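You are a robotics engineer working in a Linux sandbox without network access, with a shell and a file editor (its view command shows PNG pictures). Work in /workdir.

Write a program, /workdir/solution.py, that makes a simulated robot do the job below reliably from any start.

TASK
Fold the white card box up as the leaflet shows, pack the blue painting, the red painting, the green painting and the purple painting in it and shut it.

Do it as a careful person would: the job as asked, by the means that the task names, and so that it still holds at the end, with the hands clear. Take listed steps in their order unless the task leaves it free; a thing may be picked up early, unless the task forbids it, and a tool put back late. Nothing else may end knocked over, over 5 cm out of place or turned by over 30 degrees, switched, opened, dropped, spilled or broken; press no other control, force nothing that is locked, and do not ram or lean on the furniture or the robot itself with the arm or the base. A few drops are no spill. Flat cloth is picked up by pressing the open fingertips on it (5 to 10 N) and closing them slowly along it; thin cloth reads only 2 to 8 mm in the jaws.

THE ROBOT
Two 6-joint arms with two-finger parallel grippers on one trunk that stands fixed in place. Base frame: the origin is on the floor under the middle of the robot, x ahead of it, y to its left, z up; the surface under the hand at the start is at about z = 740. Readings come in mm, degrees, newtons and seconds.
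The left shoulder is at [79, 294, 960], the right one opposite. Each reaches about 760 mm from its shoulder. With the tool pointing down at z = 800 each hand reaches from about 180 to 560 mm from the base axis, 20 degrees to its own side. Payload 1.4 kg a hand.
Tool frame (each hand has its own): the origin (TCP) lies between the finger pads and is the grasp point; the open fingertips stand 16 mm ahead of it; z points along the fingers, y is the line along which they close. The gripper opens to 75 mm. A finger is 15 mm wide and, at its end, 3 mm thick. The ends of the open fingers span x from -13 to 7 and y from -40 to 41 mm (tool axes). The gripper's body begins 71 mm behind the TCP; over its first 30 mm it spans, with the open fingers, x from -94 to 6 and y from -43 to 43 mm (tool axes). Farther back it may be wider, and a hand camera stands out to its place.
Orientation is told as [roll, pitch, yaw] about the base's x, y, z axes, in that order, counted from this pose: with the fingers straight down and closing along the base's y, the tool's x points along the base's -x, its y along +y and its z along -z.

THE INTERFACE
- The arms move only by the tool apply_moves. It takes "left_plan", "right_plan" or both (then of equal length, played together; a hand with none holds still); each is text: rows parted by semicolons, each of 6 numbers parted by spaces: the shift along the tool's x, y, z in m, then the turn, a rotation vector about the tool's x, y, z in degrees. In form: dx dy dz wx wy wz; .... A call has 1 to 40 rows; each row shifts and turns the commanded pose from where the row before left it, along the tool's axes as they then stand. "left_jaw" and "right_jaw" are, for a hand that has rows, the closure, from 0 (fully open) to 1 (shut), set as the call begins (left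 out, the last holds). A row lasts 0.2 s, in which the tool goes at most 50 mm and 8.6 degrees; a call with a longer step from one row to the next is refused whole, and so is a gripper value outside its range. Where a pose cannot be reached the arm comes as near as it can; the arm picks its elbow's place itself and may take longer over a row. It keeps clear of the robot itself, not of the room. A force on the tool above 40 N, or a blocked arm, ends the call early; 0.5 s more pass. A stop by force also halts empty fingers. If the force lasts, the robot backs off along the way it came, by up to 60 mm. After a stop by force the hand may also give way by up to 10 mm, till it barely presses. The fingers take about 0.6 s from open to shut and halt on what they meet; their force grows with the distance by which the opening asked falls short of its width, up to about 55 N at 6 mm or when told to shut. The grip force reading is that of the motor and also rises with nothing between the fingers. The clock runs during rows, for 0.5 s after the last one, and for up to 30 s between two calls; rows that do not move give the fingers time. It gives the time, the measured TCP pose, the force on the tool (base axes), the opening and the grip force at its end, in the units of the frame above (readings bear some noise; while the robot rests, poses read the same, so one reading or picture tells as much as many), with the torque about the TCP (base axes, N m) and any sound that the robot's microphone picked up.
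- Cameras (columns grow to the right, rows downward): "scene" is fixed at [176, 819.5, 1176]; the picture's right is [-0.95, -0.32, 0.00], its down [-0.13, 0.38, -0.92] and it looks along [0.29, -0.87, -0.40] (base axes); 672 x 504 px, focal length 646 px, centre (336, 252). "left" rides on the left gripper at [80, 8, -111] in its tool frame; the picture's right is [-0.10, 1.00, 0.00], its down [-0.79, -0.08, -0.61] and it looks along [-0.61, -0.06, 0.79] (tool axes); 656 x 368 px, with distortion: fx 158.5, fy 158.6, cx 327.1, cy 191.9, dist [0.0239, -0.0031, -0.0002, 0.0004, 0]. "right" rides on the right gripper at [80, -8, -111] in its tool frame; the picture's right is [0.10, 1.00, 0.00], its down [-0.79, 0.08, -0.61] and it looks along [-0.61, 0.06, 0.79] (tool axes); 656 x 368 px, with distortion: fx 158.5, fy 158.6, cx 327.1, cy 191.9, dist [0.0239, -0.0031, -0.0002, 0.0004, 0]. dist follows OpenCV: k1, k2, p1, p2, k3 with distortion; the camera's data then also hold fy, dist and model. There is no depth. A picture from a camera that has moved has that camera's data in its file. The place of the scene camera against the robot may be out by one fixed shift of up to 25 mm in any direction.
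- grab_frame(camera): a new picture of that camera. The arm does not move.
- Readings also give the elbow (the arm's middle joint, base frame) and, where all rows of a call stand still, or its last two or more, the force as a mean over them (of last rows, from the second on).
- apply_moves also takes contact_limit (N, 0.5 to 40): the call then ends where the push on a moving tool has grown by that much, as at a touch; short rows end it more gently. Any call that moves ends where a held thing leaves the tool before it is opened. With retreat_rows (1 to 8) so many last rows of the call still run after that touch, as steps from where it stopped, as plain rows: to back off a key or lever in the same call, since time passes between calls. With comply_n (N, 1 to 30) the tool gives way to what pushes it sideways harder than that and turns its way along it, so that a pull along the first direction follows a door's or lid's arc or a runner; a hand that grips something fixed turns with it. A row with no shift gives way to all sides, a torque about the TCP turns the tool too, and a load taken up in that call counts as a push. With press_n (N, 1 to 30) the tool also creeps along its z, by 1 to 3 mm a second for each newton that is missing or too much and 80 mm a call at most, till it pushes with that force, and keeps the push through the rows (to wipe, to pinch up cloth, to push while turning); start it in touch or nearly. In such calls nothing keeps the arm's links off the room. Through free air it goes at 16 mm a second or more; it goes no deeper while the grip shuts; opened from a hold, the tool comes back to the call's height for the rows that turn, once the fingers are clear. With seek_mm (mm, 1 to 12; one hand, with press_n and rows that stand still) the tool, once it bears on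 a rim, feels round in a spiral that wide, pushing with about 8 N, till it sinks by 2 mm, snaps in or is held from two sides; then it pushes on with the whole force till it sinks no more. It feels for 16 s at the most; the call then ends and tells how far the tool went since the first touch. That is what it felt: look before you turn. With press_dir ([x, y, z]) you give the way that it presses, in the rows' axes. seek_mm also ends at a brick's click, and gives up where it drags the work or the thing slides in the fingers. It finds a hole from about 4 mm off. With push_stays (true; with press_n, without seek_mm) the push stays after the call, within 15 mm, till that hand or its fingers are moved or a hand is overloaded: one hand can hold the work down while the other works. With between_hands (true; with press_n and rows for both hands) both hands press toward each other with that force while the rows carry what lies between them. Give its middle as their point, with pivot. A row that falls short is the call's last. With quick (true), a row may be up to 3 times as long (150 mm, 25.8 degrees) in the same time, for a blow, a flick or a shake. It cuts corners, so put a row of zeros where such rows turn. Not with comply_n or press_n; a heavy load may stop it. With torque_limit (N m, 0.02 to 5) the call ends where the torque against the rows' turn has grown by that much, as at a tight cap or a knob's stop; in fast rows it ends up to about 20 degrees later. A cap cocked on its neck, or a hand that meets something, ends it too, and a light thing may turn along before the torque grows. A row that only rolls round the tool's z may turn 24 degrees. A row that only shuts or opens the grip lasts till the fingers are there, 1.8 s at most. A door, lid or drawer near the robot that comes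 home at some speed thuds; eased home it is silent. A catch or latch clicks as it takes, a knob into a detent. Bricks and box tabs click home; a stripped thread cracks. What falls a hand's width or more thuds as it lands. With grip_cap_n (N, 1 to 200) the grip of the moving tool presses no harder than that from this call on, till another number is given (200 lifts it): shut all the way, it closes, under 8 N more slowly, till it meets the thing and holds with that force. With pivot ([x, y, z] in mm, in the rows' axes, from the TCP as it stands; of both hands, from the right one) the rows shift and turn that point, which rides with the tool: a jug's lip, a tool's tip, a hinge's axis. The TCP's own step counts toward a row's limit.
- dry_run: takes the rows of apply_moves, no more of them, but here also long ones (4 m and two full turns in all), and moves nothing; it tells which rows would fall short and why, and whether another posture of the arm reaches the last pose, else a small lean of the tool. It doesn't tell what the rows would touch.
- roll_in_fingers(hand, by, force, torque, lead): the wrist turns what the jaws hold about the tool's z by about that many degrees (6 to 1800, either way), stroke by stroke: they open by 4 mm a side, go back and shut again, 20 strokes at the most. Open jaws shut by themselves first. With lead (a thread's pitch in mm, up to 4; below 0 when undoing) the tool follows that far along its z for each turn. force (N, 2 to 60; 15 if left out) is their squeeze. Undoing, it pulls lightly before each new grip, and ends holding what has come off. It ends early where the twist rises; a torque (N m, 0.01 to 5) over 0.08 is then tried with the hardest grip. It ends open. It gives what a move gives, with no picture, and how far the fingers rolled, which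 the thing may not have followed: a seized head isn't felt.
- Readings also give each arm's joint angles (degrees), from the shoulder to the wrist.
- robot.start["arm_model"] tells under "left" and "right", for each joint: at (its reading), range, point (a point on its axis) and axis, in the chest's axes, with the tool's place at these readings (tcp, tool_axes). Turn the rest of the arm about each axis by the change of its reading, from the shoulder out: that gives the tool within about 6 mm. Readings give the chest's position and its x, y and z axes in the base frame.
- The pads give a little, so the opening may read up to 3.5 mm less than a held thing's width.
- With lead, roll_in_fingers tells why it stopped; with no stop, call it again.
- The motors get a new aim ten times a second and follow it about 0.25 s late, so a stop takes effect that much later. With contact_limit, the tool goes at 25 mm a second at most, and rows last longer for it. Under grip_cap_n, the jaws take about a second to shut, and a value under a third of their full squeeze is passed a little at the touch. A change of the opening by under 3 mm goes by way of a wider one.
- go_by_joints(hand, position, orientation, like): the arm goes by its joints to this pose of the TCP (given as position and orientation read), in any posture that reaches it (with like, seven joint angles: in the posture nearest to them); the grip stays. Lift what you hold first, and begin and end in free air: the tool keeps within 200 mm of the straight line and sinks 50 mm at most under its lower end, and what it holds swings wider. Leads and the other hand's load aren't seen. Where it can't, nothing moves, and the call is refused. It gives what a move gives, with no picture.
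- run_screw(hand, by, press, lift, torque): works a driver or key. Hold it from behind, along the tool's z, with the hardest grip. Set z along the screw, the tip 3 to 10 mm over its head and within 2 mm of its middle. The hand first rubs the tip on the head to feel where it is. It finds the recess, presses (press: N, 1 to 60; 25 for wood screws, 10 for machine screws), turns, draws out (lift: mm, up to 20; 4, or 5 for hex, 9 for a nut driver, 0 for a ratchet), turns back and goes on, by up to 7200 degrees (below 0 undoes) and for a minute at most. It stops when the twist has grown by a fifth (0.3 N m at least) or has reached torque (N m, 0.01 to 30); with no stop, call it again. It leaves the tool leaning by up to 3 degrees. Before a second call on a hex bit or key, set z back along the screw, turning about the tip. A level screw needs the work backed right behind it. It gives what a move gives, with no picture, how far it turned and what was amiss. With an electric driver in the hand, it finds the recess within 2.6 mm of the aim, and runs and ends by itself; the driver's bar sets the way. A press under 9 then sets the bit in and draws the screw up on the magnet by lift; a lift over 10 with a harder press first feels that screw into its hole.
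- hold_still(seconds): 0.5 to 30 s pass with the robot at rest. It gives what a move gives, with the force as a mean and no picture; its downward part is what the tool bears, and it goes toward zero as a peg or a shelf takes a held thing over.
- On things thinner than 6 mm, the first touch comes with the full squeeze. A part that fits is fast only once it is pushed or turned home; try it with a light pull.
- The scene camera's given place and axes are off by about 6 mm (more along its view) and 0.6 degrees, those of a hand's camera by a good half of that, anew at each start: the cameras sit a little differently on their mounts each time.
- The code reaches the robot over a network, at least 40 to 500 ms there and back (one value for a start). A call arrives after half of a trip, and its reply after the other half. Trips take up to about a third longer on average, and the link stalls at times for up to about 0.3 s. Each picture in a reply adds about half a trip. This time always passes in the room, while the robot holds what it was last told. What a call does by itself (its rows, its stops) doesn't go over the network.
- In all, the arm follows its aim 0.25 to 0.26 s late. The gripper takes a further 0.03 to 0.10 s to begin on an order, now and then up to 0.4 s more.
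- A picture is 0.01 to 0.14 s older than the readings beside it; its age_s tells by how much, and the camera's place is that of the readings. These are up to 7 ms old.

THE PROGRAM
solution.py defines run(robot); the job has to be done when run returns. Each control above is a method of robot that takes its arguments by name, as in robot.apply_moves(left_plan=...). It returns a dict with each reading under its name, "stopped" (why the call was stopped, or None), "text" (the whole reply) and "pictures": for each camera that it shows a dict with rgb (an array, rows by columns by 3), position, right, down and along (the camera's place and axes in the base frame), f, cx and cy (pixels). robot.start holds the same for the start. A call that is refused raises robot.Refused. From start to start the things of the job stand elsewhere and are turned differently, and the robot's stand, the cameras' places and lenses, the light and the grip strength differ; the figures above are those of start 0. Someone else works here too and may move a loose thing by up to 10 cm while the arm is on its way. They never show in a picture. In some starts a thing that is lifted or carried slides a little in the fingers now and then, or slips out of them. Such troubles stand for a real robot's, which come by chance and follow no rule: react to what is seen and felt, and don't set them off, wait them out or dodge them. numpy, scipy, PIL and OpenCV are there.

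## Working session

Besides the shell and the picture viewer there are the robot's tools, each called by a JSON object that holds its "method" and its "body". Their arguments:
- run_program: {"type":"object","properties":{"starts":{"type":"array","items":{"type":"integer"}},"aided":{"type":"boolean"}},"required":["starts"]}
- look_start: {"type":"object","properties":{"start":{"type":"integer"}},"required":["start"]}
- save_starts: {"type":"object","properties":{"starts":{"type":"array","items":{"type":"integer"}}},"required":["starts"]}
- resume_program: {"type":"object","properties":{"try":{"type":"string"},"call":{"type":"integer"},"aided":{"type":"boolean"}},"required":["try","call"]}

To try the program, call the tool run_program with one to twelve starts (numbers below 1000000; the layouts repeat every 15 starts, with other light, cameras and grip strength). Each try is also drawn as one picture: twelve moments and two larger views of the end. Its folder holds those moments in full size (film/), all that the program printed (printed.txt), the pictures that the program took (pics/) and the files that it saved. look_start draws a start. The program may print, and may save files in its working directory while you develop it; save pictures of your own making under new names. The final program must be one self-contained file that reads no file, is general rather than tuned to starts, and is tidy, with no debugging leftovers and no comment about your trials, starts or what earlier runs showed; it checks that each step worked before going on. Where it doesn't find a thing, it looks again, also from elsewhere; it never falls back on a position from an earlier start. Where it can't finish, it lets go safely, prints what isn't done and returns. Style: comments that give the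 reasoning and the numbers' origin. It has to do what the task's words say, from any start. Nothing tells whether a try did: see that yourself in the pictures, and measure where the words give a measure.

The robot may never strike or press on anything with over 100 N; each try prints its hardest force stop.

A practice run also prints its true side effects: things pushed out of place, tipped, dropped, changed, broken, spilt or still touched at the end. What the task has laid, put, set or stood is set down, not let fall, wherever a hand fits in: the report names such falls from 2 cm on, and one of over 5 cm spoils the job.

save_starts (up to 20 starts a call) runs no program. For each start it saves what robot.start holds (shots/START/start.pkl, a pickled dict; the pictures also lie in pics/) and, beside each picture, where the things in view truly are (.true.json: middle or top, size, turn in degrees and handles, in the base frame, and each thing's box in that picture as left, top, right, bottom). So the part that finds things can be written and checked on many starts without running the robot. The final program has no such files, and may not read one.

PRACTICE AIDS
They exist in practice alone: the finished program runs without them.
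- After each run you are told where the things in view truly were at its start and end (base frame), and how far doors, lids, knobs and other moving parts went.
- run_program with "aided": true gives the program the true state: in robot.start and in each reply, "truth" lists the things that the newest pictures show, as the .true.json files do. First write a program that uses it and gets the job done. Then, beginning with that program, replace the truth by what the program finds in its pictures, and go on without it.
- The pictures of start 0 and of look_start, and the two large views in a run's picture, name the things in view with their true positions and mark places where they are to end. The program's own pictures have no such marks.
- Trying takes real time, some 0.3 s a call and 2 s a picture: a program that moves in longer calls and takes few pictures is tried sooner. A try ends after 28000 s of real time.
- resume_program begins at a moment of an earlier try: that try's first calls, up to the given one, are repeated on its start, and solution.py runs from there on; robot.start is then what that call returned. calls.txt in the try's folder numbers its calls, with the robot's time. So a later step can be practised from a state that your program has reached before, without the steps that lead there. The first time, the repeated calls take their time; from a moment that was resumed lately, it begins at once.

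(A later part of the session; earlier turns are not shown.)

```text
truly, parts that move: white card box left front ear turns from 90 (shut) to 0 (open) degrees: -0 at the start, -27.6 to 163 on the way, 89.5 at the end; white card box left side turns from 90 (shut) to 0 (open) degrees: 0 at the start, 0 to 146.4 on the way, 89.7 at the end; white card box inner wall turns from 90 (shut) to 0 (open) degrees: 0 at the start, -0.4 to 109.8 on the way, 89.4 at the end; white card box wall top turns from 90 (shut) to 0 (open) degrees: -0 at the start, -0.8 to 97.1 on the way, 89.8 at the end; white card box front wall turns from 90 (shut) to 0 (open) degrees: -0 at the start, -2.8 to 91.3 on the way, 89.3 at the end; white card box right side turns from 90 (shut) to 0 (open) degrees: 0 at the start, -0.1 to 147.4 on the way, 89 at the end; white card box right front ear turns from 90 (shut) to 0 (open) degrees: -0 at the start, -29.6 to 163 on the way, 89.5 at the end; white card box right back ear turns from 90 (shut) to 0 (open) degrees: 0 at the start, -29.6 to 165.6 on the way, 89.7 at the end
The box is folded, packed and shut.

start 95: the program ran to its end; ended at 1302 s after 674 calls; force stops 0; side effects: none; picture: runs/087_start95/film.png
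truly, at the start (base frame, mm): white card box middle [501.0, 82.0, 741.0], turned 108.0 degrees; blue painting middle [330.0, 240.0, 748.0], turned 169.0 degrees; white card box inside top [500.0, 82.0, 743.0], turned 108.0 degrees; red painting middle [273.0, -139.0, 748.0], turned 142.0 degrees; green painting middle [559.0, 318.0, 748.0], turned 19.0 degrees; purple painting middle [463.0, -183.0, 748.0], turned -85.0 degrees; white card box left lid wing middle [362.0, -70.0, 741.0], turned to 0.0 degrees (shut 90.0, open 0.0); white card box right back ear middle [381.0, 163.0, 741.0], turned to 0.0 degrees (shut 90.0, open 0.0); white card box right lid wing middle [299.0, 126.0, 741.0], turned to 0.0 degrees (shut 90.0, open 0.0); white card box lid middle [333.0, 29.0, 741.0], turned to 0.0 degrees (shut 90.0, open 0.0); white card box lid flap middle [256.0, 4.0, 741.0], turned to 0.0 degrees (shut 90.0, open 0.0); white card box left back ear middle [449.0, -53.0, 741.0], turned to 0.0 degrees (shut 90.0, open 0.0); white card box right side middle [467.0, 190.0, 741.0], turned to 0.0 degrees (shut 90.0, open 0.0); white card box back wall middle [415.0, 55.0, 741.0], turned to -0.0 degrees (shut 90.0, open 0.0); white card box left side middle [535.0, -26.0, 741.0], turned to 0.0 degrees (shut 90.0, open 0.0); white card box right front ear middle [556.0, 218.0, 741.0], turned to -0.0 degrees (shut 90.0, open 0.0)
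truly, at the end (base frame, mm): white card box middle [413.0, -37.0, 741.0], turned -1.0 degrees; white card box inside top [413.0, -36.0, 743.0], turned -1.0 degrees; yellow divider middle [323.0, -525.0, 785.0], turned -90.0 degrees; red divider middle [365.0, -525.0, 785.0], turned -90.0 degrees; blue divider middle [405.0, -525.0, 785.0], turned -90.0 degrees; red divider middle [447.0, -525.0, 785.0], turned -90.0 degrees; divider rack middle [406.0, -525.0, 751.0], turned -90.0 degrees; yellow divider middle [489.0, -525.0, 785.0], turned -90.0 degrees; gold roller middle [326.0, 629.0, 761.0], turned 37.0 degrees; silver roller middle [391.0, 640.0, 761.0], turned 8.0 degrees; white card box left front ear middle [348.0, -102.0, 763.0], turned to 89.5 degrees (shut 90.0, open 0.0); white card box wall top middle [412.0, -103.0, 785.0], turned to 84.4 degrees (shut 90.0, open 0.0); roller rest middle [396.0, 640.0, 746.0], turned -90.0 degrees; white card box front wall middle [412.0, -107.0, 763.0], turned to 89.3 degrees (shut 90.0, open 0.0); white card box inner wall middle [413.0, -100.0, 764.0], turned to 94.8 degrees (shut 90.0, open 0.0); hand wheel middle [464.0, 640.0, 769.0], turned 180.0 degrees
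truly, parts that move: white card box left lid wing turns from 90 (shut) to 0 (open) degrees: 0 at the start, -0.1 to 172 on the way, 97 at the end; white card box right back ear turns from 90 (shut) to 0 (open) degrees: 0 at the start, -34.9 to 164.6 on the way, 89.9 at the end; white card box right lid wing turns from 90 (shut) to 0 (open) degrees: 0 at the start, -0.1 to 172 on the way, 97.6 at the end; white card box lid turns from 90 (shut) to 0 (open) degrees: 0 at the start, -0.3 to 95.1 on the way, 95.1 at the end; white card box lid flap turns from 90 (shut) to 0 (open) degrees: 0 at the start, -0.1 to 112.1 on the way, 84.3 at the end; white card box left back ear turns from 90 (shut) to 0 (open) degrees: 0 at the start, -36.1 to 165.1 on the way, 89.3 at the end; white card box right side turns from 90 (shut) to 0 (open) degrees: 0 at the start, 0 to 148.7 on the way, 88.6 at the end; white card box back wall turns from 90 (shut) to 0 (open) degrees: -0 at the start, -2.8 to 90.6 on the way, 87.3 at the end
The box is folded, packed and shut.

start 96: the program ran to its end; ended at 1544 s after 663 calls; force stops 0; side effects: none; picture: runs/087_start96/film.png
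truly, at the start (base frame, mm): white card box middle [467.0, -80.0, 741.0], turned -57.0 degrees; blue painting middle [434.0, 198.0, 748.0], turned 174.0 degrees; white card box inside top [468.0, -79.0, 743.0], turned -57.0 degrees; red painting middle [338.0, -288.0, 748.0], turned 157.0 degrees; green painting middle [305.0, 204.0, 748.0], turned -74.0 degrees; purple painting middle [558.0, -308.0, 748.0], turned 132.0 degrees; white card box left side middle [406.0, 15.0, 741.0], turned to 0.0 degrees (shut 90.0, open 0.0); white card box left front ear middle [327.0, -35.0, 741.0], turned to -0.0 degrees (shut 90.0, open 0.0); white card box left back ear middle [482.0, 64.0, 741.0], turned to 0.0 degrees (shut 90.0, open 0.0); white card box front wall middle [390.0, -129.0, 741.0], turned to -0.0 degrees (shut 90.0, open 0.0); white card box wall top middle [369.0, -142.0, 741.0], turned to -0.0 degrees (shut 90.0, open 0.0); white card box inner wall middle [349.0, -155.0, 741.0], turned to 0.0 degrees (shut 90.0, open 0.0); yellow divider middle [373.0, -675.0, 785.0], turned -90.0 degrees; white card box left lid wing middle [562.0, 103.0, 741.0], turned to 0.0 degrees (shut 90.0, open 0.0); white card box back wall middle [543.0, -31.0, 741.0], turned to -0.0 degrees (shut 90.0, open 0.0); red divider middle [415.0, -675.0, 785.0], turned -90.0 degrees
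truly, at the end (base frame, mm): white card box middle [405.0, -40.0, 741.0], turned -1.0 degrees; white card box inside top [405.0, -38.0, 743.0], turned -1.0 degrees; gold roller middle [376.0, 479.0, 761.0], turned 37.0 degrees; silver roller middle [441.0, 490.0, 761.0], turned 8.0 degrees; roller rest middle [446.0, 490.0, 746.0], turned -90.0 degrees; hand wheel middle [514.0, 490.0, 769.0], turned 180.0 degrees; white card box left front ear middle [339.0, -105.0, 763.0], turned to 89.5 degrees (shut 90.0, open 0.0); white card box wall top middle [404.0, -106.0, 785.0], turned to 84.3 degrees (shut 90.0, open 0.0); white card box front wall middle [403.0, -109.0, 763.0], turned to 89.3 degrees (shut 90.0, open 0.0); white card box inner wall middle [404.0, -102.0, 764.0], turned to 94.7 degrees (shut 90.0, open 0.0); yellow divider middle [373.0, -675.0, 785.0], turned -90.0 degrees; red divider middle [415.0, -675.0, 785.0], turned -90.0 degrees; blue divider middle [455.0, -675.0, 785.0], turned -90.0 degrees; white card box left side middle [313.0, -38.0, 763.0], turned to 89.7 degrees (shut 90.0, open 0.0); white card box left lid wing middle [320.0, -33.0, 765.0], turned to 98.4 degrees (shut 90.0, open 0.0); divider rack middle [456.0, -675.0, 751.0], turned -90.0 degrees
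truly, parts that move: white card box left side turns from 90 (shut) to 0 (open) degrees: 0 at the start, 0 to 158.9 on the way, 89.7 at the end; white card box left front ear turns from 90 (shut) to 0 (open) degrees: -0 at the start, -71.7 to 163 on the way, 89.5 at the end; white card box left back ear turns from 90 (shut) to 0 (open) degrees: 0 at the start, -71.7 to 165.8 on the way, 89.5 at the end; white card box front wall turns from 90 (shut) to 0 (open) degrees: -0 at the start, -2.3 to 90.8 on the way, 89.3 at the end; white card box wall top turns from 90 (shut) to 0 (open) degrees: -0 at the start, -0.7 to 98.6 on the way, 84.3 at the end; white card box inner wall turns from 90 (shut) to 0 (open) degrees: 0 at the start, -0.4 to 110.8 on the way, 94.7 at the end; white card box left lid wing turns from 90 (shut) to 0 (open) degrees: 0 at the start, -0.1 to 172 on the way, 98.4 at the end; white card box back wall turns from 90 (shut) to 0 (open) degrees: -0 at the start, -2.7 to 90.6 on the way, 87.4 at the end
The box is folded, packed and shut.

start 97: the program ran to its end; ended at 1270 s after 693 calls; force stops 0; side effects: none; picture: runs/087_start97/film.png
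truly, at the start (base frame, mm): white card box middle [393.0, 11.0, 741.0], turned -110.0 degrees; blue painting middle [491.0, 309.0, 748.0], turned -37.0 degrees; white card box inside top [395.0, 11.0, 743.0], turned -110.0 degrees; red painting middle [422.0, -237.0, 748.0], turned 59.0 degrees; green painting middle [634.0, 142.0, 748.0], turned -37.0 degrees; purple painting middle [321.0, -185.0, 748.0], turned 87.0 degrees; white card box left front ear middle [345.0, 149.0, 741.0], turned to -0.0 degrees (shut 90.0, open 0.0); white card box left side middle [432.0, 118.0, 741.0], turned to 0.0 degrees (shut 90.0, open 0.0); white card box right side middle [355.0, -95.0, 741.0], turned to 0.0 degrees (shut 90.0, open 0.0); white card box right front ear middle [268.0, -63.0, 741.0], turned to -0.0 degrees (shut 90.0, open 0.0); white card box front wall middle [308.0, 43.0, 741.0], turned to -0.0 degrees (shut 90.0, open 0.0); white card box wall top middle [285.0, 51.0, 741.0], turned to -0.0 degrees (shut 90.0, open 0.0); white card box inner wall middle [262.0, 60.0, 741.0], turned to -0.0 degrees (shut 90.0, open 0.0); white card box right back ear middle [439.0, -126.0, 741.0], turned to 0.0 degrees (shut 90.0, open 0.0); white card box left back ear middle [517.0, 87.0, 741.0], turned to 0.0 degrees (shut 90.0, open 0.0); white card box back wall middle [479.0, -20.0, 741.0], turned to -0.0 degrees (shut 90.0, open 0.0)
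truly, at the end (base frame, mm): white card box inside top [414.0, -40.0, 743.0], turned 0.0 degrees; yellow divider middle [373.0, -575.0, 785.0], turned -90.0 degrees; red divider middle [415.0, -575.0, 785.0], turned -90.0 degrees; gold roller middle [376.0, 579.0, 761.0], turned 37.0 degrees; blue divider middle [455.0, -575.0, 785.0], turned -90.0 degrees; silver roller middle [441.0, 590.0, 761.0], turned 8.0 degrees; divider rack middle [456.0, -575.0, 751.0], turned -90.0 degrees; red divider middle [497.0, -575.0, 785.0], turned -90.0 degrees; roller rest middle [446.0, 590.0, 746.0], turned -90.0 degrees; white card box left front ear middle [349.0, -107.0, 763.0], turned to 89.5 degrees (shut 90.0, open 0.0); white card box wall top middle [414.0, -108.0, 785.0], turned to 89.4 degrees (shut 90.0, open 0.0); white card box front wall middle [414.0, -111.0, 763.0], turned to 89.3 degrees (shut 90.0, open 0.0); yellow divider middle [539.0, -575.0, 785.0], turned -90.0 degrees; white card box inner wall middle [414.0, -104.0, 763.0], turned to 89.7 degrees (shut 90.0, open 0.0); hand wheel middle [514.0, 590.0, 769.0], turned 180.0 degrees; white card box left side middle [323.0, -41.0, 763.0], turned to 89.7 degrees (shut 90.0, open 0.0)
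truly, parts that move: white card box left front ear turns from 90 (shut) to 0 (open) degrees: -0 at the start, -43.4 to 163.3 on the way, 89.5 at the end; white card box left side turns from 90 (shut) to 0 (open) degrees: 0 at the start, -0.1 to 151 on the way, 89.7 at the end; white card box right side turns from 90 (shut) to 0 (open) degrees: 0 at the start, -0.1 to 151.2 on the way, 89 at the end; white card box right front ear turns from 90 (shut) to 0 (open) degrees: -0 at the start, -44.7 to 163 on the way, 89.5 at the end; white card box front wall turns from 90 (shut) to 0 (open) degrees: -0 at the start, -1.7 to 90.9 on the way, 89.3 at the end; white card box wall top turns from 90 (shut) to 0 (open) degrees: -0 at the start, -0.6 to 98.4 on the way, 89.4 at the end; white card box inner wall turns from 90 (shut) to 0 (open) degrees: -0 at the start, -0.3 to 109.4 on the way, 89.7 at the end; white card box right back ear turns from 90 (shut) to 0 (open) degrees: 0 at the start, -44.6 to 166 on the way, 89.4 at the end
The box is folded, packed and shut.

start 98: the program ran to its end; ended at 1211 s after 652 calls; force stops 0; side effects: none; picture: runs/087_start98/film.png
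truly, at the start (base frame, mm): white card box middle [465.0, 70.0, 741.0], turned -79.0 degrees; blue painting middle [616.0, 289.0, 748.0], turned 116.0 degrees; white card box inside top [467.0, 70.0, 743.0], turned -79.0 degrees; red painting middle [475.0, -248.0, 748.0], turned 107.0 degrees; green painting middle [414.0, 404.0, 748.0], turned 158.0 degrees; purple painting middle [424.0, -136.0, 748.0], turned -13.0 degrees; white card box left front ear middle [352.0, 162.0, 741.0], turned to -0.0 degrees (shut 90.0, open 0.0); white card box left side middle [443.0, 181.0, 741.0], turned to 0.0 degrees (shut 90.0, open 0.0); white card box front wall middle [376.0, 52.0, 741.0], turned to -0.0 degrees (shut 90.0, open 0.0); white card box wall top middle [352.0, 47.0, 741.0], turned to -0.0 degrees (shut 90.0, open 0.0); white card box inner wall middle [328.0, 42.0, 741.0], turned to 0.0 degrees (shut 90.0, open 0.0); white card box right front ear middle [396.0, -59.0, 741.0], turned to -0.0 degrees (shut 90.0, open 0.0); white card box left back ear middle [532.0, 198.0, 741.0], turned to 0.0 degrees (shut 90.0, open 0.0); white card box back wall middle [554.0, 87.0, 741.0], turned to -0.0 degrees (shut 90.0, open 0.0); white card box right side middle [487.0, -41.0, 741.0], turned to 0.0 degrees (shut 90.0, open 0.0); white card box left lid wing middle [621.0, 205.0, 741.0], turned to 0.0 degrees (shut 90.0, open 0.0)
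truly, at the end (base frame, mm): white card box middle [408.0, -43.0, 741.0], turned -1.0 degrees; white card box inside top [408.0, -42.0, 743.0], turned -1.0 degrees; yellow divider middle [373.0, -525.0, 785.0], turned -90.0 degrees; red divider middle [415.0, -525.0, 785.0], turned -90.0 degrees; blue divider middle [455.0, -525.0, 785.0], turned -90.0 degrees; divider rack middle [456.0, -525.0, 751.0], turned -90.0 degrees; red divider middle [497.0, -525.0, 785.0], turned -90.0 degrees; yellow divider middle [539.0, -525.0, 785.0], turned -90.0 degrees; gold roller middle [376.0, 629.0, 761.0], turned 37.0 degrees; white card box left front ear middle [342.0, -108.0, 763.0], turned to 89.5 degrees (shut 90.0, open 0.0); white card box wall top middle [407.0, -109.0, 785.0], turned to 83.4 degrees (shut 90.0, open 0.0); white card box front wall middle [407.0, -113.0, 763.0], turned to 89.4 degrees (shut 90.0, open 0.0); white card box inner wall middle [407.0, -105.0, 764.0], turned to 95.7 degrees (shut 90.0, open 0.0); silver roller middle [441.0, 640.0, 761.0], turned 8.0 degrees; roller rest middle [446.0, 640.0, 746.0], turned -90.0 degrees; hand wheel middle [514.0, 640.0, 769.0], turned 180.0 degrees
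truly, parts that move: white card box left front ear turns from 90 (shut) to 0 (open) degrees: -0 at the start, -32.8 to 163.3 on the way, 89.5 at the end; white card box left side turns from 90 (shut) to 0 (open) degrees: 0 at the start, -0.1 to 148.1 on the way, 88.7 at the end; white card box front wall turns from 90 (shut) to 0 (open) degrees: -0 at the start, -2.4 to 90.9 on the way, 89.4 at the end; white card box wall top turns from 90 (shut) to 0 (open) degrees: -0 at the start, -1.1 to 98.3 on the way, 83.4 at the end; white card box inner wall turns from 90 (shut) to 0 (open) degrees: 0 at the start, -0.6 to 109.6 on the way, 95.7 at the end; white card box right front ear turns from 90 (shut) to 0 (open) degrees: -0 at the start, -47.7 to 163.8 on the way, 89.5 at the end; white card box left back ear turns from 90 (shut) to 0 (open) degrees: 0 at the start, -32.7 to 164.6 on the way, 89.4 at the end; white card box back wall turns from 90 (shut) to 0 (open) degrees: -0 at the start, -1.9 to 90.6 on the way, 88.2 at the end
The box is folded, packed and shut.

start 99: the program ran to its end; ended at 1454 s after 656 calls; force stops 0; side effects: none; picture: runs/087_start99/film.png
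truly, at the start (base frame, mm): white card box middle [470.0, -21.0, 741.0], turned -124.0 degrees; blue painting middle [395.0, 325.0, 748.0], turned -26.0 degrees; white card box inside top [471.0, -22.0, 743.0], turned -124.0 degrees; red painting middle [350.0, -296.0, 748.0], turned -84.0 degrees; green painting middle [451.0, 218.0, 748.0], turned 0.0 degrees; purple painting middle [579.0, -347.0, 748.0], turned -142.0 degrees; white card box inner wall middle [354.0, 58.0, 741.0], turned to 0.0 degrees (shut 90.0, open 0.0); white card box wall top middle [374.0, 44.0, 741.0], turned to -0.0 degrees (shut 90.0, open 0.0); white card box right side middle [406.0, -114.0, 741.0], turned to 0.0 degrees (shut 90.0, open 0.0); white card box front wall middle [395.0, 30.0, 741.0], turned to -0.0 degrees (shut 90.0, open 0.0); white card box right front ear middle [330.0, -62.0, 741.0], turned to -0.0 degrees (shut 90.0, open 0.0); white card box right back ear middle [481.0, -165.0, 741.0], turned to 0.0 degrees (shut 90.0, open 0.0); white card box left front ear middle [457.0, 125.0, 741.0], turned to -0.0 degrees (shut 90.0, open 0.0); white card box right lid wing middle [559.0, -207.0, 741.0], turned to 0.0 degrees (shut 90.0, open 0.0); white card box left side middle [534.0, 73.0, 741.0], turned to 0.0 degrees (shut 90.0, open 0.0); white card box back wall middle [545.0, -72.0, 741.0], turned to -0.0 degrees (shut 90.0, open 0.0)
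truly, at the end (base frame, mm): white card box middle [404.0, -42.0, 741.0], turned -1.0 degrees; white card box inside top [404.0, -40.0, 743.0], turned -1.0 degrees; gold roller middle [426.0, 529.0, 761.0], turned 37.0 degrees; silver roller middle [491.0, 540.0, 761.0], turned 8.0 degrees; yellow divider middle [423.0, -625.0, 785.0], turned -90.0 degrees; roller rest middle [496.0, 540.0, 746.0], turned -90.0 degrees; white card box left front ear middle [338.0, -106.0, 763.0], turned to 89.5 degrees (shut 90.0, open 0.0); white card box wall top middle [402.0, -108.0, 785.0], turned to 90.6 degrees (shut 90.0, open 0.0); white card box front wall middle [402.0, -111.0, 763.0], turned to 89.3 degrees (shut 90.0, open 0.0); red divider middle [465.0, -625.0, 785.0], turned -90.0 degrees; white card box inner wall middle [402.0, -104.0, 763.0], turned to 88.6 degrees (shut 90.0, open 0.0); hand wheel middle [564.0, 540.0, 769.0], turned 180.0 degrees; blue divider middle [505.0, -625.0, 785.0], turned -90.0 degrees; divider rack middle [506.0, -625.0, 751.0], turned -90.0 degrees; white card box left side middle [312.0, -40.0, 763.0], turned to 89.7 degrees (shut 90.0, open 0.0); white card box left lid wing middle [319.0, -35.0, 765.0], turned to 98.0 degrees (shut 90.0, open 0.0)
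truly, parts that move: white card box inner wall turns from 90 (shut) to 0 (open) degrees: 0 at the start, -0.7 to 110.8 on the way, 88.6 at the end; white card box wall top turns from 90 (shut) to 0 (open) degrees: -0 at the start, -1.4 to 99 on the way, 90.6 at the end; white card box right side turns from 90 (shut) to 0 (open) degrees: 0 at the start, -0.1 to 148.2 on the way, 89.1 at the end; white card box front wall turns from 90 (shut) to 0 (open) degrees: -0 at the start, -2.6 to 90.9 on the way, 89.3 at the end; white card box right front ear turns from 90 (shut) to 0 (open) degrees: -0 at the start, -32.7 to 162.8 on the way, 89.5 at the end; white card box right back ear turns from 90 (shut) to 0 (open) degrees: 0 at the start, -32.7 to 165.5 on the way, 89.4 at the end; white card box left front ear turns from 90 (shut) to 0 (open) degrees: -0 at the start, -31.9 to 162.8 on the way, 89.5 at the end; white card box right lid wing turns from 90 (shut) to 0 (open) degrees: 0 at the start, -0.1 to 172 on the way, 98.1 at the end
The box is folded, packed and shut.

start 100: the program ran to its end; ended at 1335 s after 690 calls; force stops 0; side effects: none; picture: runs/087_start100/film.png
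truly, at the start (base frame, mm): white card box middle [409.0, -18.0, 741.0], turned -79.0 degrees; blue painting middle [331.0, 164.0, 748.0], turned 169.0 degrees; white card box inside top [410.0, -17.0, 743.0], turned -79.0 degrees; red painting middle [345.0, -243.0, 748.0], turned -155.0 degrees; green painting middle [403.0, 275.0, 748.0], turned -48.0 degrees; purple painting middle [489.0, -228.0, 748.0], turned 155.0 degrees; white card box right front ear middle [339.0, -146.0, 741.0], turned to -0.0 degrees (shut 90.0, open 0.0); white card box inner wall middle [271.0, -44.0, 741.0], turned to -0.0 degrees (shut 90.0, open 0.0); white card box wall top middle [295.0, -39.0, 741.0], turned to -0.0 degrees (shut 90.0, open 0.0); white card box front wall middle [320.0, -35.0, 741.0], turned to -0.0 degrees (shut 90.0, open 0.0); white card box left front ear middle [296.0, 76.0, 741.0], turned to -0.0 degrees (shut 90.0, open 0.0); white card box right side middle [430.0, -129.0, 741.0], turned to 0.0 degrees (shut 90.0, open 0.0); white card box left side middle [387.0, 93.0, 741.0], turned to 0.0 degrees (shut 90.0, open 0.0); white card box left back ear middle [476.0, 110.0, 741.0], turned to 0.0 degrees (shut 90.0, open 0.0); white card box right back ear middle [518.0, -112.0, 741.0], turned to 0.0 degrees (shut 90.0, open 0.0); white card box back wall middle [498.0, -1.0, 741.0], turned to -0.0 degrees (shut 90.0, open 0.0)
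truly, at the end (base frame, mm): white card box middle [416.0, -49.0, 741.0], turned -3.0 degrees; white card box inside top [416.0, -47.0, 743.0], turned -3.0 degrees; yellow divider middle [373.0, -575.0, 785.0], turned -90.0 degrees; red divider middle [415.0, -575.0, 785.0], turned -90.0 degrees; gold roller middle [376.0, 579.0, 761.0], turned 37.0 degrees; blue divider middle [455.0, -575.0, 785.0], turned -90.0 degrees; silver roller middle [441.0, 590.0, 761.0], turned 8.0 degrees; divider rack middle [456.0, -575.0, 751.0], turned -90.0 degrees; red divider middle [497.0, -575.0, 785.0], turned -90.0 degrees; roller rest middle [446.0, 590.0, 746.0], turned -90.0 degrees; white card box left front ear middle [348.0, -112.0, 763.0], turned to 89.5 degrees (shut 90.0, open 0.0); white card box wall top middle [413.0, -115.0, 784.0], turned to 90.7 degrees (shut 90.0, open 0.0); white card box front wall middle [413.0, -118.0, 763.0], turned to 89.3 degrees (shut 90.0, open 0.0); yellow divider middle [539.0, -575.0, 785.0], turned -90.0 degrees; hand wheel middle [514.0, 590.0, 769.0], turned 180.0 degrees; white card box inner wall middle [413.0, -111.0, 763.0], turned to 88.5 degrees (shut 90.0, open 0.0)
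truly, parts that move: white card box right front ear turns from 90 (shut) to 0 (open) degrees: -0 at the start, -41.6 to 162.7 on the way, 89.5 at the end; white card box inner wall turns from 90 (shut) to 0 (open) degrees: -0 at the start, -0.1 to 109.8 on the way, 88.5 at the end; white card box wall top turns from 90 (shut) to 0 (open) degrees: -0 at the start, -0.5 to 98.2 on the way, 90.7 at the end; white card box front wall turns from 90 (shut) to 0 (open) degrees: -0 at the start, -2.2 to 90.6 on the way, 89.3 at the end; white card box left front ear turns from 90 (shut) to 0 (open) degrees: -0 at the start, -30.5 to 163.6 on the way, 89.5 at the end; white card box right side turns from 90 (shut) to 0 (open) degrees: 0 at the start, -0.1 to 150.4 on the way, 89.1 at the end; white card box left side turns from 90 (shut) to 0 (open) degrees: 0 at the start, -0.1 to 147.5 on the way, 89.2 at the end; white card box left back ear turns from 90 (shut) to 0 (open) degrees: 0 at the start, -30.5 to 165.9 on the way, 89.7 at the end
The box is folded, packed and shut.
```

```bash
cd /workdir; cat dev/p_see.py
```

```text
# ------------------------------------------------------------------------------------------------------------------- the box

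# The card's thickness. Its creases hinge in its middle plane.
CARD = 3.0


def blank():
    """name: (parent, a point on the crease, the axis that folds it up, outline, which of the outline's edges are cut).

    The sizes are measured from pictures of the flat blank. The box's frame lies in the middle of its floor, with x to the
    right as seen from the front and y toward the lid. The front rolls over into a double wall (front, top, inner) round the
    sides' front ears; the back ears are called heels here. The lid has a wing at each side and a flap at its end.
    """
    def both(half):
        return half + [(-x, y) for x, y in half[::-1]]
    tabbed = [(32, -160.3), (35, -163.2), (66.5, -163.2), (69, -160.3), (86, -160.3), (89, -118.7)]
    panels = {
        'floor': (None, None, None, both([(91.5, -69), (91.5, 69)]), '0000'),
        'front': ('floor', (0, -69), -X, both([(93.2, -112.2), (93.2, -75), (91.5, -69)]), '100010'),
        'top': ('front', (0, -112.2), -X, both([(89, -118.7), (89, -112.2)]), '0000'),
        'inner': ('top', (0, -118.7), -X, both(tabbed), '010110110101'),
        'back': ('floor', (0, 69), X, both([(91.5, 69), (91.5, 112.3)]), '1010'),
        'lid': ('back', (0, 112.3), X, both([(87, 112.3), (87, 240)]), '0000'),
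        'flap': ('lid', (0, 240), X, both([(82.5, 240), (70.6, 275.7)]), '1110'),
    }
    wing = [(87, 118.5), (94, 119.5), (98.5, 122.2), (110.4, 135.2), (122.2, 157), (122.2, 220.6), (87, 234.4)]
    right = {
        'side': ('floor', (91.5, 0), -Y, [(91.5, -65.7), (134.6, -65.7), (134.6, 65.7), (91.5, 65.7)], '0100'),
        'ear': ('side', (0, -65.7), -X, [(94.8, -122), (122.7, -122), (132.7, -101.7), (132.7, -65.7), (94.8, -65.7)], '11101'),
        'heel': ('side', (0, 65.7), X, [(94.8, 65.7), (132.7, 65.7), (132.7, 96.4), (122.7, 116.6), (94.8, 116.6)], '01111'),
        'wing': ('lid', (87, 0), -Y, wing, '0011110'),
    }
    for name, (parent, point, axis, outline, cuts) in right.items():
        panels[name + 'R'] = (parent + 'R' * (parent == 'side'), point, axis, outline, cuts)
        panels[name + 'L'] = (parent + 'L' * (parent == 'side'), (-point[0], point[1]), axis * [1, -1, 1],
                              [(-x, y) for x, y in outline[::-1]], cuts[-2::-1] + cuts[-1])
    return panels


PANELS = blank()
NAMES = list(PANELS)
CREASES = NAMES[1:]
SIDES, WINGS, EARS, HEELS = ((name + 'R', name + 'L') for name in ('side', 'wing', 'ear', 'heel'))
COVER = ('lid', 'flap', *WINGS)
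# The two holes in the floor that take the inner wall's tabs.
SLOTS = [[(x - 18.3, -64.9), (x - 18.3, -60.3), (x + 18.3, -60.3), (x + 18.3, -64.9)] for x in (50.3, -50.3)]


def edge_samples(step=5.0):
    """Points along the cut edges and the creases: panel, flat place, direction, and whether the edge is cut."""
    rows = []
    for k, outline, cuts in [(k, *PANELS[name][3:]) for k, name in enumerate(NAMES)] + [(0, slot, '1111') for slot in SLOTS]:
        _, point, axis = PANELS[NAMES[k]][:3]
        for a, b, cut in zip(np.array(outline, float), np.roll(outline, -1, 0), cuts):
            if cut == '1' or (k and np.allclose((np.array([a, b]) - point) @ axis[1::-1], 0)):
                length = np.linalg.norm(b - a)
                n, d = max(1, int((length - 4) / step)), (b - a) / length
                rows += [(k, *(a + b) / 2 + d * step * (i - (n - 1) / 2), *d, cut == '1') for i in range(n)]
    rows = np.array(rows)
    return rows[:, 0].astype(int), rows[:, 1:3], rows[:, 3:5], rows[:, 5] > 0


def border(name):
    """A panel's convex hull as eight half planes (x, y, offset), negative inside."""
    planes = ConvexHull(PANELS[name][3]).equations
    return np.vstack([planes, np.tile([0.0, 0.0, -1.0], (8 - len(planes), 1))])


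def rim(name):
    """A panel's outline, in pieces so short that the lens leaves them straight."""
    outline = np.array(PANELS[name][3], float)
    P = np.vstack([np.linspace(a, b, 1 + int(np.linalg.norm(b - a) / 20), endpoint=False)
                   for a, b in zip(outline, np.roll(outline, -1, 0))])
    return np.c_[P, np.full(len(P), CARD / 2)]


def lineage(name):
    """The panel and all those that it hangs on."""
    return [name] + (lineage(PANELS[name][0]) if PANELS[name][0] else [])


EDGE_PANEL, EDGE_POINT, EDGE_ALONG, EDGE_CUT = edge_samples()
BORDERS, RIMS = np.array([border(name) for name in NAMES]), [rim(name) for name in NAMES]
PARENT = np.array([NAMES.index(PANELS[name][0] or name) for name in NAMES])
# MOVES[panel, crease]: whether that crease moves that panel.
MOVES = np.array([[crease in lineage(name) for crease in NAMES] for name in NAMES])


def frames(angles):
    """For each panel the move that takes its flat coordinates to its folded place in the box's frame."""
    out = {'floor': np.eye(4)}
    for name in CREASES:
        parent, point, axis = PANELS[name][:3]
        out[name] = out[parent] @ about(axis, angles.get(name, 0.0), [*point, CARD / 2])
    return out


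def placed(B, angles):
    """The panels' frames for a box at B."""
    return B @ np.array(list(frames(angles).values()))


def outlines(F):
    return [ap(T, points) for T, points in zip(F, RIMS)]


def hanging_on(names):
    """Which panels these creases move."""
    return MOVES[:, [NAMES.index(name) for name in names]].any(1)


# ------------------------------------------------------------------------------------------------------------------ pictures

# The bench's wood in neutral light, as red, green and blue. Each camera's cast is taken out by bringing the bench to this.
BENCH = np.array([1.0, 0.84, 0.61])


def level_grid(middle, half, scale, height):
    """Points on a level plane: rows run along the base's x, columns along its y."""
    u, v = (np.arange(-h, h + 1e-6, scale) for h in half)
    return np.stack(np.broadcast_arrays(middle[0] + u[:, None], middle[1] + v[None], height), -1)


class View:
    """One picture, with its lens and the best known pose of its camera.

    `tint` is the bench's colour in this camera. `hands` are the grippers' poses and gaps, which tell their black from shadow.
    Brightness is always taken against `level`, that of lit card, so that the light and the exposure don't matter.
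    """

    def __init__(self, picture, tint=None, pose=None, hands=None):
        axes = np.array([picture['right'], picture['down'], picture['along']], float).T
        self.pose = tf(Rotation.from_matrix(axes).as_matrix(), picture['position']) if pose is None else pose
        self.f = np.array([picture['f'], picture.get('fy', picture['f'])], float)
        self.centre = np.array([picture['cx'], picture['cy']], float)
        self.dist = np.array(picture.get('dist', np.zeros(5)), float)
        rgb = np.asarray(picture['rgb'], np.float32)
        self.level = float(np.percentile(rgb[..., 2], 97))
        self.black = self.robot_mask(rgb, hands)
        if tint is None:
            P = level_grid((470, 0), (210, 400), 10, TABLE)
            colours = self.sample(rgb, self.project(P), 0)[self.shows(P)]
            tint = np.median(colours / (colours[:, :1] + 1), 0)
        self.tint = tint
        self.rgb = rgb * (BENCH / tint).astype(np.float32)
        # White card differs most from wood in blue. Blue over red is 0.61 for wood and near 1 for card, also in shadow.
        self.blue = cv2.GaussianBlur(rgb[..., 2], (0, 0), 0.6)
        soft = cv2.GaussianBlur(self.rgb, (0, 0), 0.8) + 3
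        self.pale = np.minimum(soft[..., 2] / soft[..., 0], 1.0)
        card = np.clip((self.pale - 0.76) / 0.1, -1, 1) * (self.black == 0) * (soft.min(2) > 0.4 * soft.max(2))
        card = cv2.resize(card.astype(np.float32), None, fx=1 / 3, fy=1 / 3, interpolation=cv2.INTER_AREA)
        # White beyond the part of the bench that the arms reach is the leaflet or the wall.
        P = self.on_level(3 * np.indices(card.shape)[::-1].reshape(2, -1).T + 1, TABLE).reshape(*card.shape, 3)
        self.card = np.where((np.abs(P[..., 0] - 470) < 280) & (np.abs(P[..., 1]) < 480), card, np.minimum(card, 0))

    def robot_mask(self, rgb, hands):
        """The pixels that the black grippers take up, with a rim for their blur."""
        black = (rgb.max(2) < max(45, 0.36 * self.level)).astype(np.uint8)
        if hands:
            near = np.zeros_like(black)
            for P in (ap(T, part) for T, gap in hands for part in hand_parts(gap)):
                P = P[ap(inv(self.pose), P)[:, 2] > 15]
                if len(P):
                    cv2.fillConvexPoly(near, cv2.convexHull(self.project(P).astype(np.int32)), 1)
            black &= cv2.dilate(near, np.ones((13, 13), np.uint8))
        black = cv2.morphologyEx(black, cv2.MORPH_OPEN, np.ones((3, 3) if hands else (9, 9), np.uint8))
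        return cv2.dilate(black, np.ones((5, 5), np.uint8))

    def project(self, P, pose=None):
        """The pixels of points, by OpenCV's lens model; points beside or behind the camera land outside the picture."""
        Pc = ap(inv(self.pose if pose is None else pose), P)
        z = np.maximum(Pc[..., 2], np.hypot(Pc[..., 0], Pc[..., 1]) / 4 + 1e-6)
        x, y = Pc[..., 0] / z, Pc[..., 1] / z
        k1, k2, p1, p2, k3 = self.dist
        r = np.minimum(x * x + y * y, 7.0)
        g = 1 + r * (k1 + r * (k2 + r * k3))
        bent = x * g + 2 * p1 * x * y + p2 * (r + 2 * x * x), y * g + p1 * (r + 2 * y * y) + 2 * p2 * x * y
        return np.stack(bent, -1) * self.f + self.centre

    def rays(self, uv):
        K = np.array([[self.f[0], 0, self.centre[0]], [0, self.f[1], self.centre[1]], [0, 0, 1]])
        xy = cv2.undistortPoints(np.asarray(uv, float).reshape(-1, 1, 2), K, self.dist).reshape(-1, 2)
        return np.c_[xy, np.ones(len(xy))]

    def on_level(self, uv, height):
        """Where these pixels' rays meet a level plane; far away if they don't."""
        d = self.rays(uv) @ self.pose[:3, :3].T
        return self.pose[:3, 3] + d * (self.pose[2, 3] - height) / np.maximum(-d[:, 2:], 1e-3)

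    @staticmethod
    def sample(image, uv, outside=np.nan):
        u, v = np.moveaxis(uv.astype(np.float32), -1, 0)
        return cv2.remap(image, u, v, cv2.INTER_LINEAR, borderMode=cv2.BORDER_CONSTANT, borderValue=(outside,) * 3)

    def shows(self, P):
        """Whether these points are in the picture and not behind a gripper."""
        return self.sample(self.black, self.project(P), 1) == 0


def visible_edges(view, pose, F, panels):
    """The samples of these panels that a camera at `pose` should see as an edge: panel, point, pixel, outward normal, kind.

    A face that looks up or into the box is white, and ends where the light falls (kind 0). A face that looks at the bench is
    as brown as the bench: there the outline counts, which is a rise of light beyond a dark cut edge (1) or else a step either
    way (2). A crease counts where it is an outline, with both its panels on one side of the line of sight and neither seen
    nearly edge on, and as a ridge between a lit level face and an upright one.
    """
    index = np.flatnonzero(panels[EDGE_PANEL])
    k, cut, eye = EDGE_PANEL[index], EDGE_CUT[index], pose[:3, 3]
    own, parent = F[k], F[PARENT[k]]

    def in_plane(T, flat):
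        return np.einsum('kij,kj->ki', T[:, :3, :2], flat)
    P = in_plane(own, EDGE_POINT[index]) + own[:, :3, 2] * CARD / 2 + own[:, :3, 3]
    flat_out = EDGE_ALONG[index, ::-1] * [1, -1]
    along, out, sight = in_plane(own, EDGE_ALONG[index]), in_plane(own, flat_out), eye - P
    across = np.cross(along, sight)
    across /= np.linalg.norm(across, axis=1)[:, None] + 1e-9
    a, b = (across * out).sum(1), (across * in_plane(parent, flat_out)).sum(1)
    across *= np.sign(a)[:, None]
    side = np.sign((sight * own[:, :3, 2]).sum(1))
    face = own[:, :3, 2] * side[:, None]
    kind = np.where(cut & (face[:, 2] > -0.35 * side), 0, np.where(cut & ((sight * out).sum(1) > 0), 1, 2))
    up, parent_up = own[:, 2, 2], parent[:, 2, 2]
    ridge = ~cut & (a * b > 0) & (side < 0) & (np.abs(up - parent_up) > 0.6) & (np.minimum(up, parent_up) < -0.6)

    # What is seen is not the card's middle plane but the corner of it that makes the step.
    corner = np.where(ridge[:, None], -0.85 * (own[:, :3, 2] + parent[:, :3, 2]), across)
    P = P + CARD / 2 * np.where(cut[:, None], face * np.where(kind == 1, -1, 1)[:, None], corner)
    keep = np.where(cut, np.abs(a) > 0.08, ((a * b < 0) | ridge) & (np.abs(a) > 0.25 * (P[:, 2] < TABLE + 6)))
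    keep &= view.shows(ap(view.pose @ inv(pose), P)[None])[0]
    k, cut, P, along, across, kind = (values[keep] for values in (k, cut, P, along, across, kind))

    # A sample is hidden if its line of sight passes through another panel.
    Q, e = ((points[None] - F[:, None, :3, 3]) @ F[:, :3, :3] - CARD / 2 * Z for points in (P, eye[None]))
    t = Q[..., 2] / (Q[..., 2] - e[..., 2] + 1e-9)
    hit = Q[..., :2] + t[..., None] * (e - Q)[..., :2]
    covered = (t > 0) & (t < 1) & ((hit @ BORDERS[..., :2].transpose(0, 2, 1) + BORDERS[:, None, :, 2]).max(2) < 1.0)
    covered[k, np.arange(len(k))] = False
    covered[PARENT[k], np.arange(len(k))] &= cut
    free = ~covered.any(0)

    uv, ahead, aside = view.project(np.array([P, P + 0.1 * along, P + 0.1 * across])[:, free], pose)
    normal = (ahead - uv)[:, ::-1] * [1, -1]
    normal *= (np.sign(((aside - uv) * normal).sum(1)) / (np.linalg.norm(normal, axis=1) + 1e-12))[:, None]
    return k[free], P[free], uv, normal, kind[free]


def edge_steps(view, uv, normal, kind, reach):
    """How much the picture looks like an edge of that kind, at half-pixel offsets out to `reach` across each sample.

    The step is taken over two pixels, the cameras' blur, and averaged along the edge against their grain.
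    """
    s = np.arange(-reach - 1, reach + 1.01, 0.5)
    points, along = uv[:, None] + s[None, :, None] * normal[:, None], normal[:, None, ::-1] * [1, -1]
    blue, pale = (sum(view.sample(image, points + d * along) for d in (-2, 0, 2)) / 3 for image in (view.blue, view.pale))
    blue[view.sample(view.black, points, 1) > 0] = np.nan
    fall = (blue[:, :-4] - blue[:, 4:]) / (np.maximum(blue[:, :-4], blue[:, 4:]) + 0.25 * view.level)
    fade = 0.4 * np.maximum(pale[:, :-4] - pale[:, 4:], 0)
    # In front of other card, a white face may also end with a rise of light.
    white = np.clip((pale[:, :-4] - 0.66) / 0.12, 0, 1) * (np.maximum(fall, -0.6 * fall * (pale[:, 4:] > 0.78)) + fade)
    return s[2:-2], np.nan_to_num(np.choose(kind[:, None], [white, -fall, np.abs(fall) + fade]))


def cover(view, F):
    """How much more card than bench is seen where the box would show white faces, in patches of 5 x 5 pixels."""
    mask, eye, rims = np.zeros(view.card.shape, np.uint8), view.pose[:3, 3], outlines(F)
    corners = np.round((view.project(np.vstack(rims)) - 1) / 3 * 8).astype(np.int32)
    polygons = np.split(corners, np.cumsum([len(P) for P in rims])[:-1])
    side = np.sign(((eye - F[:, :3, 3]) * F[:, :3, 2]).sum(1))
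    # The flat panels are painted first, then the standing ones from far to near.
    for k in np.argsort([(P[:, 2].max() > TABLE + 12) * 1000 - np.linalg.norm(P.mean(0) - eye) for P in rims]):
        cv2.fillPoly(mask, [polygons[k]], int(side[k] * (F[k, 2, 2] + 0.35) > 0), shift=3)
    return float(view.card[mask > 0].sum()) * 9 / 25


def agreement(views, cameras, F, panels, reach):
    """The edge samples of these panels that the pictures bear out, less those that they don't, plus a share of `cover`."""
    total = 0.0
    for view, pose in zip(views, cameras):
        uv, normal, kind = visible_edges(view, pose, F, panels)[2:]
        total += 0.3 * cover(view, F)
        if len(uv):
            total += (np.clip(edge_steps(view, uv, normal, kind, reach)[1].max(1) / 0.16, 0, 1) - 0.55).sum()
    return total


class Fit:
    """The box's place, its creases and the cameras' poses, drawn to the edges in some pictures by robust least squares.

    `box` (mm, degrees), `creases` (name: degrees) and `camera` (degrees, mm) give how far each may be off; the default for the
    cameras is what the calibrated arms are good for. Panels that hang on a crease in `skip` are left out. The edges are
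    looked for within each of `reaches` (pixels) in turn. Afterwards `hits` and `samples` count each panel's edge samples that
    were found and looked for, `spread` tells how well each crease is known, and `doubt` (mm) how well the box's place.
    """

    def __init__(self, views, B, angles, creases, box=(8, 3), camera=(0.25, 0.8), skip=(), reaches=(10, 6, 3, 2, 2)):
        prior = np.r_[box[0], box[0], box[1], [creases.get(name, 0) for name in CREASES], np.tile(np.repeat(camera, 3), len(views))]
        prior = np.diag(1 / (prior ** 2 + 1e-6))
        panels, x, H = ~hanging_on(skip), np.zeros(len(prior)), prior
        for reach in (*reaches, None):
            self.B, self.angles = slid(B, x), {name: angles.get(name, 0.0) + d for name, d in zip(CREASES, x[3:])}
            self.cameras = [nudge(view.pose, d) for view, d in zip(views, x[3 + len(CREASES):].reshape(-1, 6))]
            k, miss, J = map(np.concatenate, zip(*(self.measure(views, i, panels, reach or 2) for i in range(len(views)))))
            found, step = np.isfinite(miss), np.zeros(len(x))
            for _ in range(6 if reach else 0):
                # An edge is good to about 0.9 pixels; one that is off by much of the reach is some other edge.
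                w = 1 / (1 + ((miss + J @ step)[found] / (reach / 4)) ** 2) ** 2 / 0.9 ** 2
                H = J[found].T @ (J[found] * w[:, None]) + prior
                step = -np.linalg.solve(H, J[found].T @ (w * miss[found]) + prior @ x)
            x = x + step
        self.hits, self.samples = (dict(zip(NAMES, np.bincount(some, minlength=len(NAMES)))) for some in (k[np.abs(miss) < 1], k))
        spread = np.sqrt(np.diag(np.linalg.inv(H)))
        self.spread, self.doubt = dict(zip(CREASES, spread[3:])), max(spread[0], spread[1], 2 * spread[2])
        self.found = sum(self.hits.values())
        self.missed, self.share = len(k) - self.found, self.found / (len(k) + 1e-9)

    def shows(self, name, expected):
        """Whether the edges that hang on this crease were found and tell its angle. Fewer will do if they say what was expected."""
        hits, samples = (sum(counts[panel] for panel in NAMES if name in lineage(panel)) for counts in (self.hits, self.samples))
        share = 0.35 if abs(self.angles[name] - expected) < 4.5 else 0.55
        return hits >= 4 and hits > share * samples and self.spread[name] < 2.7

    def measure(self, views, i, panels, reach):
        """For each sample in one picture: its panel, how many pixels it lies beyond its edge, and how each unknown moves it."""
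        view, pose, F = views[i], self.cameras[i], placed(self.B, self.angles)
        k, P, uv, normal, kind = visible_edges(view, pose, F, panels)
        J = np.zeros((len(k), 3 + len(CREASES) + 6 * len(views)))
        if not len(k):
            return k, np.zeros(0), J
        # Of two clear steps the nearer one is taken, and its peak is placed by a parabola. Under 7 % it is the wood's grain.
        s, step = edge_steps(view, uv, normal, kind, reach)

        def around(j):
            return (step[np.arange(len(k)), j + d] for d in (-1, 0, 1))
        j = np.clip((np.minimum(step, 0.35) * (1 - 0.5 * (s / reach) ** 2) + 0.2 * step).argmax(1), 1, len(s) - 2)
        a, b, c = around(j)
        j = np.clip(j + np.sign(c - a).astype(int) * (np.maximum(a, c) > b), 1, len(s) - 2)
        a, b, c = around(j)
        miss = np.where(b > 0.07, -s[j] - 0.25 * np.clip((a - c) / (a - 2 * b + c - 1e-9), -2, 2), np.nan)
        gradient = ((view.project(P + 0.01 * np.eye(3)[:, None], pose) - uv) * normal).sum(2).T / 0.01

        def turning(point):
            return np.radians(np.cross(P - point, gradient))
        J[:, :2], J[:, 2] = gradient[:, :2], turning(self.B[:3, 3])[:, 2]
        for m, name in enumerate(CREASES, 1):
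            _, point, axis = PANELS[name][:3]
            J[:, 2 + m] = MOVES[k, m] * (turning(ap(F[m], [*point, CARD / 2])) @ F[m, :3, :3] @ axis)
        J[:, 3 + len(CREASES) + 6 * i:][:, :6] = -np.c_[turning(pose[:3, 3]), gradient]
        return k, miss, J


STRIDES = [np.array(d) for d in sorted(itertools.product((0, 1, -1), repeat=3), key=np.count_nonzero) if np.count_nonzero(d) < 3]
# Where a crease may rest. Pressed right over, it springs back to less than 125 degrees; the ears stop the front at upright,
# and only they can also be bent the wrong way.
SPANS = {**dict.fromkeys(CREASES, (0, 125)), **dict.fromkeys(EARS + HEELS, (-30, 125)), 'front': (0, 100), 'inner': (0, 140)}


def climb(score, x, sizes, turn):
    """Hill climbing over (x, y, yaw) in ever shorter strides; `turn` degrees count as one millimetre."""
    for size in sizes:
        for _ in range(6):
            x, last = max((x + size * d * [1, 1, turn] for d in STRIDES), key=score), x
            if np.allclose(x, last):
                break
    return x


def search_box(views, B, angles):
    """Places near B at which the box's outline covers most card. A loose thing may have been moved by 10 cm."""
    F = placed(np.eye(4), angles)

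    def score(x):
        return sum(cover(view, slid(B, x) @ F) for view in views)
    grid = itertools.product(range(-120, 121, 40), range(-120, 121, 40), range(-36, 37, 18))
    return [slid(B, climb(score, x, (16, 8, 4, 2), 0.45)) for x in sorted(grid, key=score)[-4:]]


def scan(views, fit, angles, names):
    """The angles with the named creases set as the pictures bear out best; the expected ones win a near tie."""
    panels, step = hanging_on(names), 3 * len(names)
    options = [{**angles, **dict(zip(names, values))} for values in itertools.product(*(range(*SPANS[n], step) for n in names))]

    def score(option):
        return agreement(views, fit.cameras, placed(fit.B, option), panels, 1 + step / 6) + 3 * (option is angles)
    return max([angles] + options, key=score)


def track(views, B, angles, unsure=(), fixed=()):
    """The fit of the box near B. Each group in `unsure` names creases that may stand at any angle; `fixed` ones can't have moved.

    The box is placed first, by its sure panels alone; if that fits badly, it is searched for.
    """
    creases = {name: 0.6 if name in fixed else 3 for name in CREASES}

    def settle(place):
        stiff = {name: spread / 3 for name, spread in creases.items()}
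        return Fit(views, place, angles, stiff, skip=[group[0] for group in unsure], reaches=(10, 8, 6, 4, 2, 2))

    def merit(fit):
        return fit.found - 0.8 * fit.missed + 0.3 * sum(cover(view, placed(fit.B, angles)) for view in views)
    fit = settle(B)
    if fit.share < 0.8 or fit.doubt > 2:
        fit = max([fit] + [settle(place) for place in search_box(views, B, angles)], key=merit)
        fit = max([fit] + [settle(slid(fit.B, 12 * d)) for d in STRIDES[1:] if not d[2]], key=merit)
    for group in unsure:
        angles = scan(views, fit, angles, group)
    return Fit(views, fit.B, angles, {**creases, **{name: 6 for group in unsure for name in group}}, reaches=(5, 3, 2, 2))


def match_blank(view, middle, span, yaws, scale):
    """The flat blank's best place within `span` of `middle`, by its white against the bench in a plan view of `scale` mm a pixel."""
    reach = 320  # The flap's corners lie 285 mm from the middle of the floor.
    P = level_grid(middle, (span + reach,) * 2, scale, TABLE + CARD)
    rgb = view.sample(view.rgb, view.project(P), 0)
    white = np.clip((rgb[..., 2] / (rgb[..., 0] + 1) - 0.77) / 0.08, -1, 1)
    white[(rgb.min(2) < 0.7 * rgb.max(2)) | (rgb[..., 2] < 0.4 * view.level)] = -1
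    white = (white * view.shows(P)).astype(np.float32)
    band, best = np.ones((int(48 / scale) + 1,) * 2, np.uint8), (-np.inf, None)
    for yaw in yaws:
        shape = np.zeros((int(2 * reach / scale) + 1,) * 2, np.uint8)
        for panel in PANELS.values():
            corners = (np.array(panel[3]) @ rot(Z, yaw)[:2, :2].T + reach)[:, ::-1] / scale
            cv2.fillPoly(shape, [np.round(16 * corners).astype(np.int32)], 1, shift=4)
        # A band inside the outline is to be white and one outside it is not; the middle counts for less.
        template = 2.0 * shape - cv2.dilate(shape, band) - 0.6 * cv2.erode(shape, band)
        scores = cv2.matchTemplate(white, template.astype(np.float32), cv2.TM_CCORR) / np.abs(template).sum()
        _, score, _, (col, row) = cv2.minMaxLoc(scores)
        if score > best[0]:
            best = (score, flat_pose(middle[0] - span + row * scale, middle[1] - span + col * scale, yaw))
    return best[1]


# The points of the open fingers that their own camera sees, in the hand's frame.
TIP_MARKS = np.array([[6.0, -39.2, -2.1], [6.0, 39.2, -2.1]])


def fingertips(view, mount):
    """The pixel of each open finger's point, found as the apex of its dark outline; None if the ground behind it is unfit."""
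    tips = []
    for guess in view.project(TIP_MARKS, mount):
        u, v = np.meshgrid(np.arange(-13, 13, 0.125), np.arange(-13, 16, 0.125))
        patch = view.sample(view.blue, np.stack([u, v], -1) + guess)
        dark, light = np.percentile(patch, [4, 70])
        if light - dark < 0.3 * view.level:
            return None
        _, labels, stats, _ = cv2.connectedComponentsWithStats((patch < dark + 0.45 * (light - dark)).astype(np.uint8))
        rows, cols = np.nonzero(labels == 1 + stats[1:, cv2.CC_STAT_AREA].argmax())
        top = rows < rows.min() + 12
        if rows.min() == 0 or np.ptp(cols[top]) > 48:
            return None
        tips.append(guess + [u[0, 0] + cols[top].mean() / 8, v[0, 0] + rows.min() / 8])
    return np.array(tips)
```

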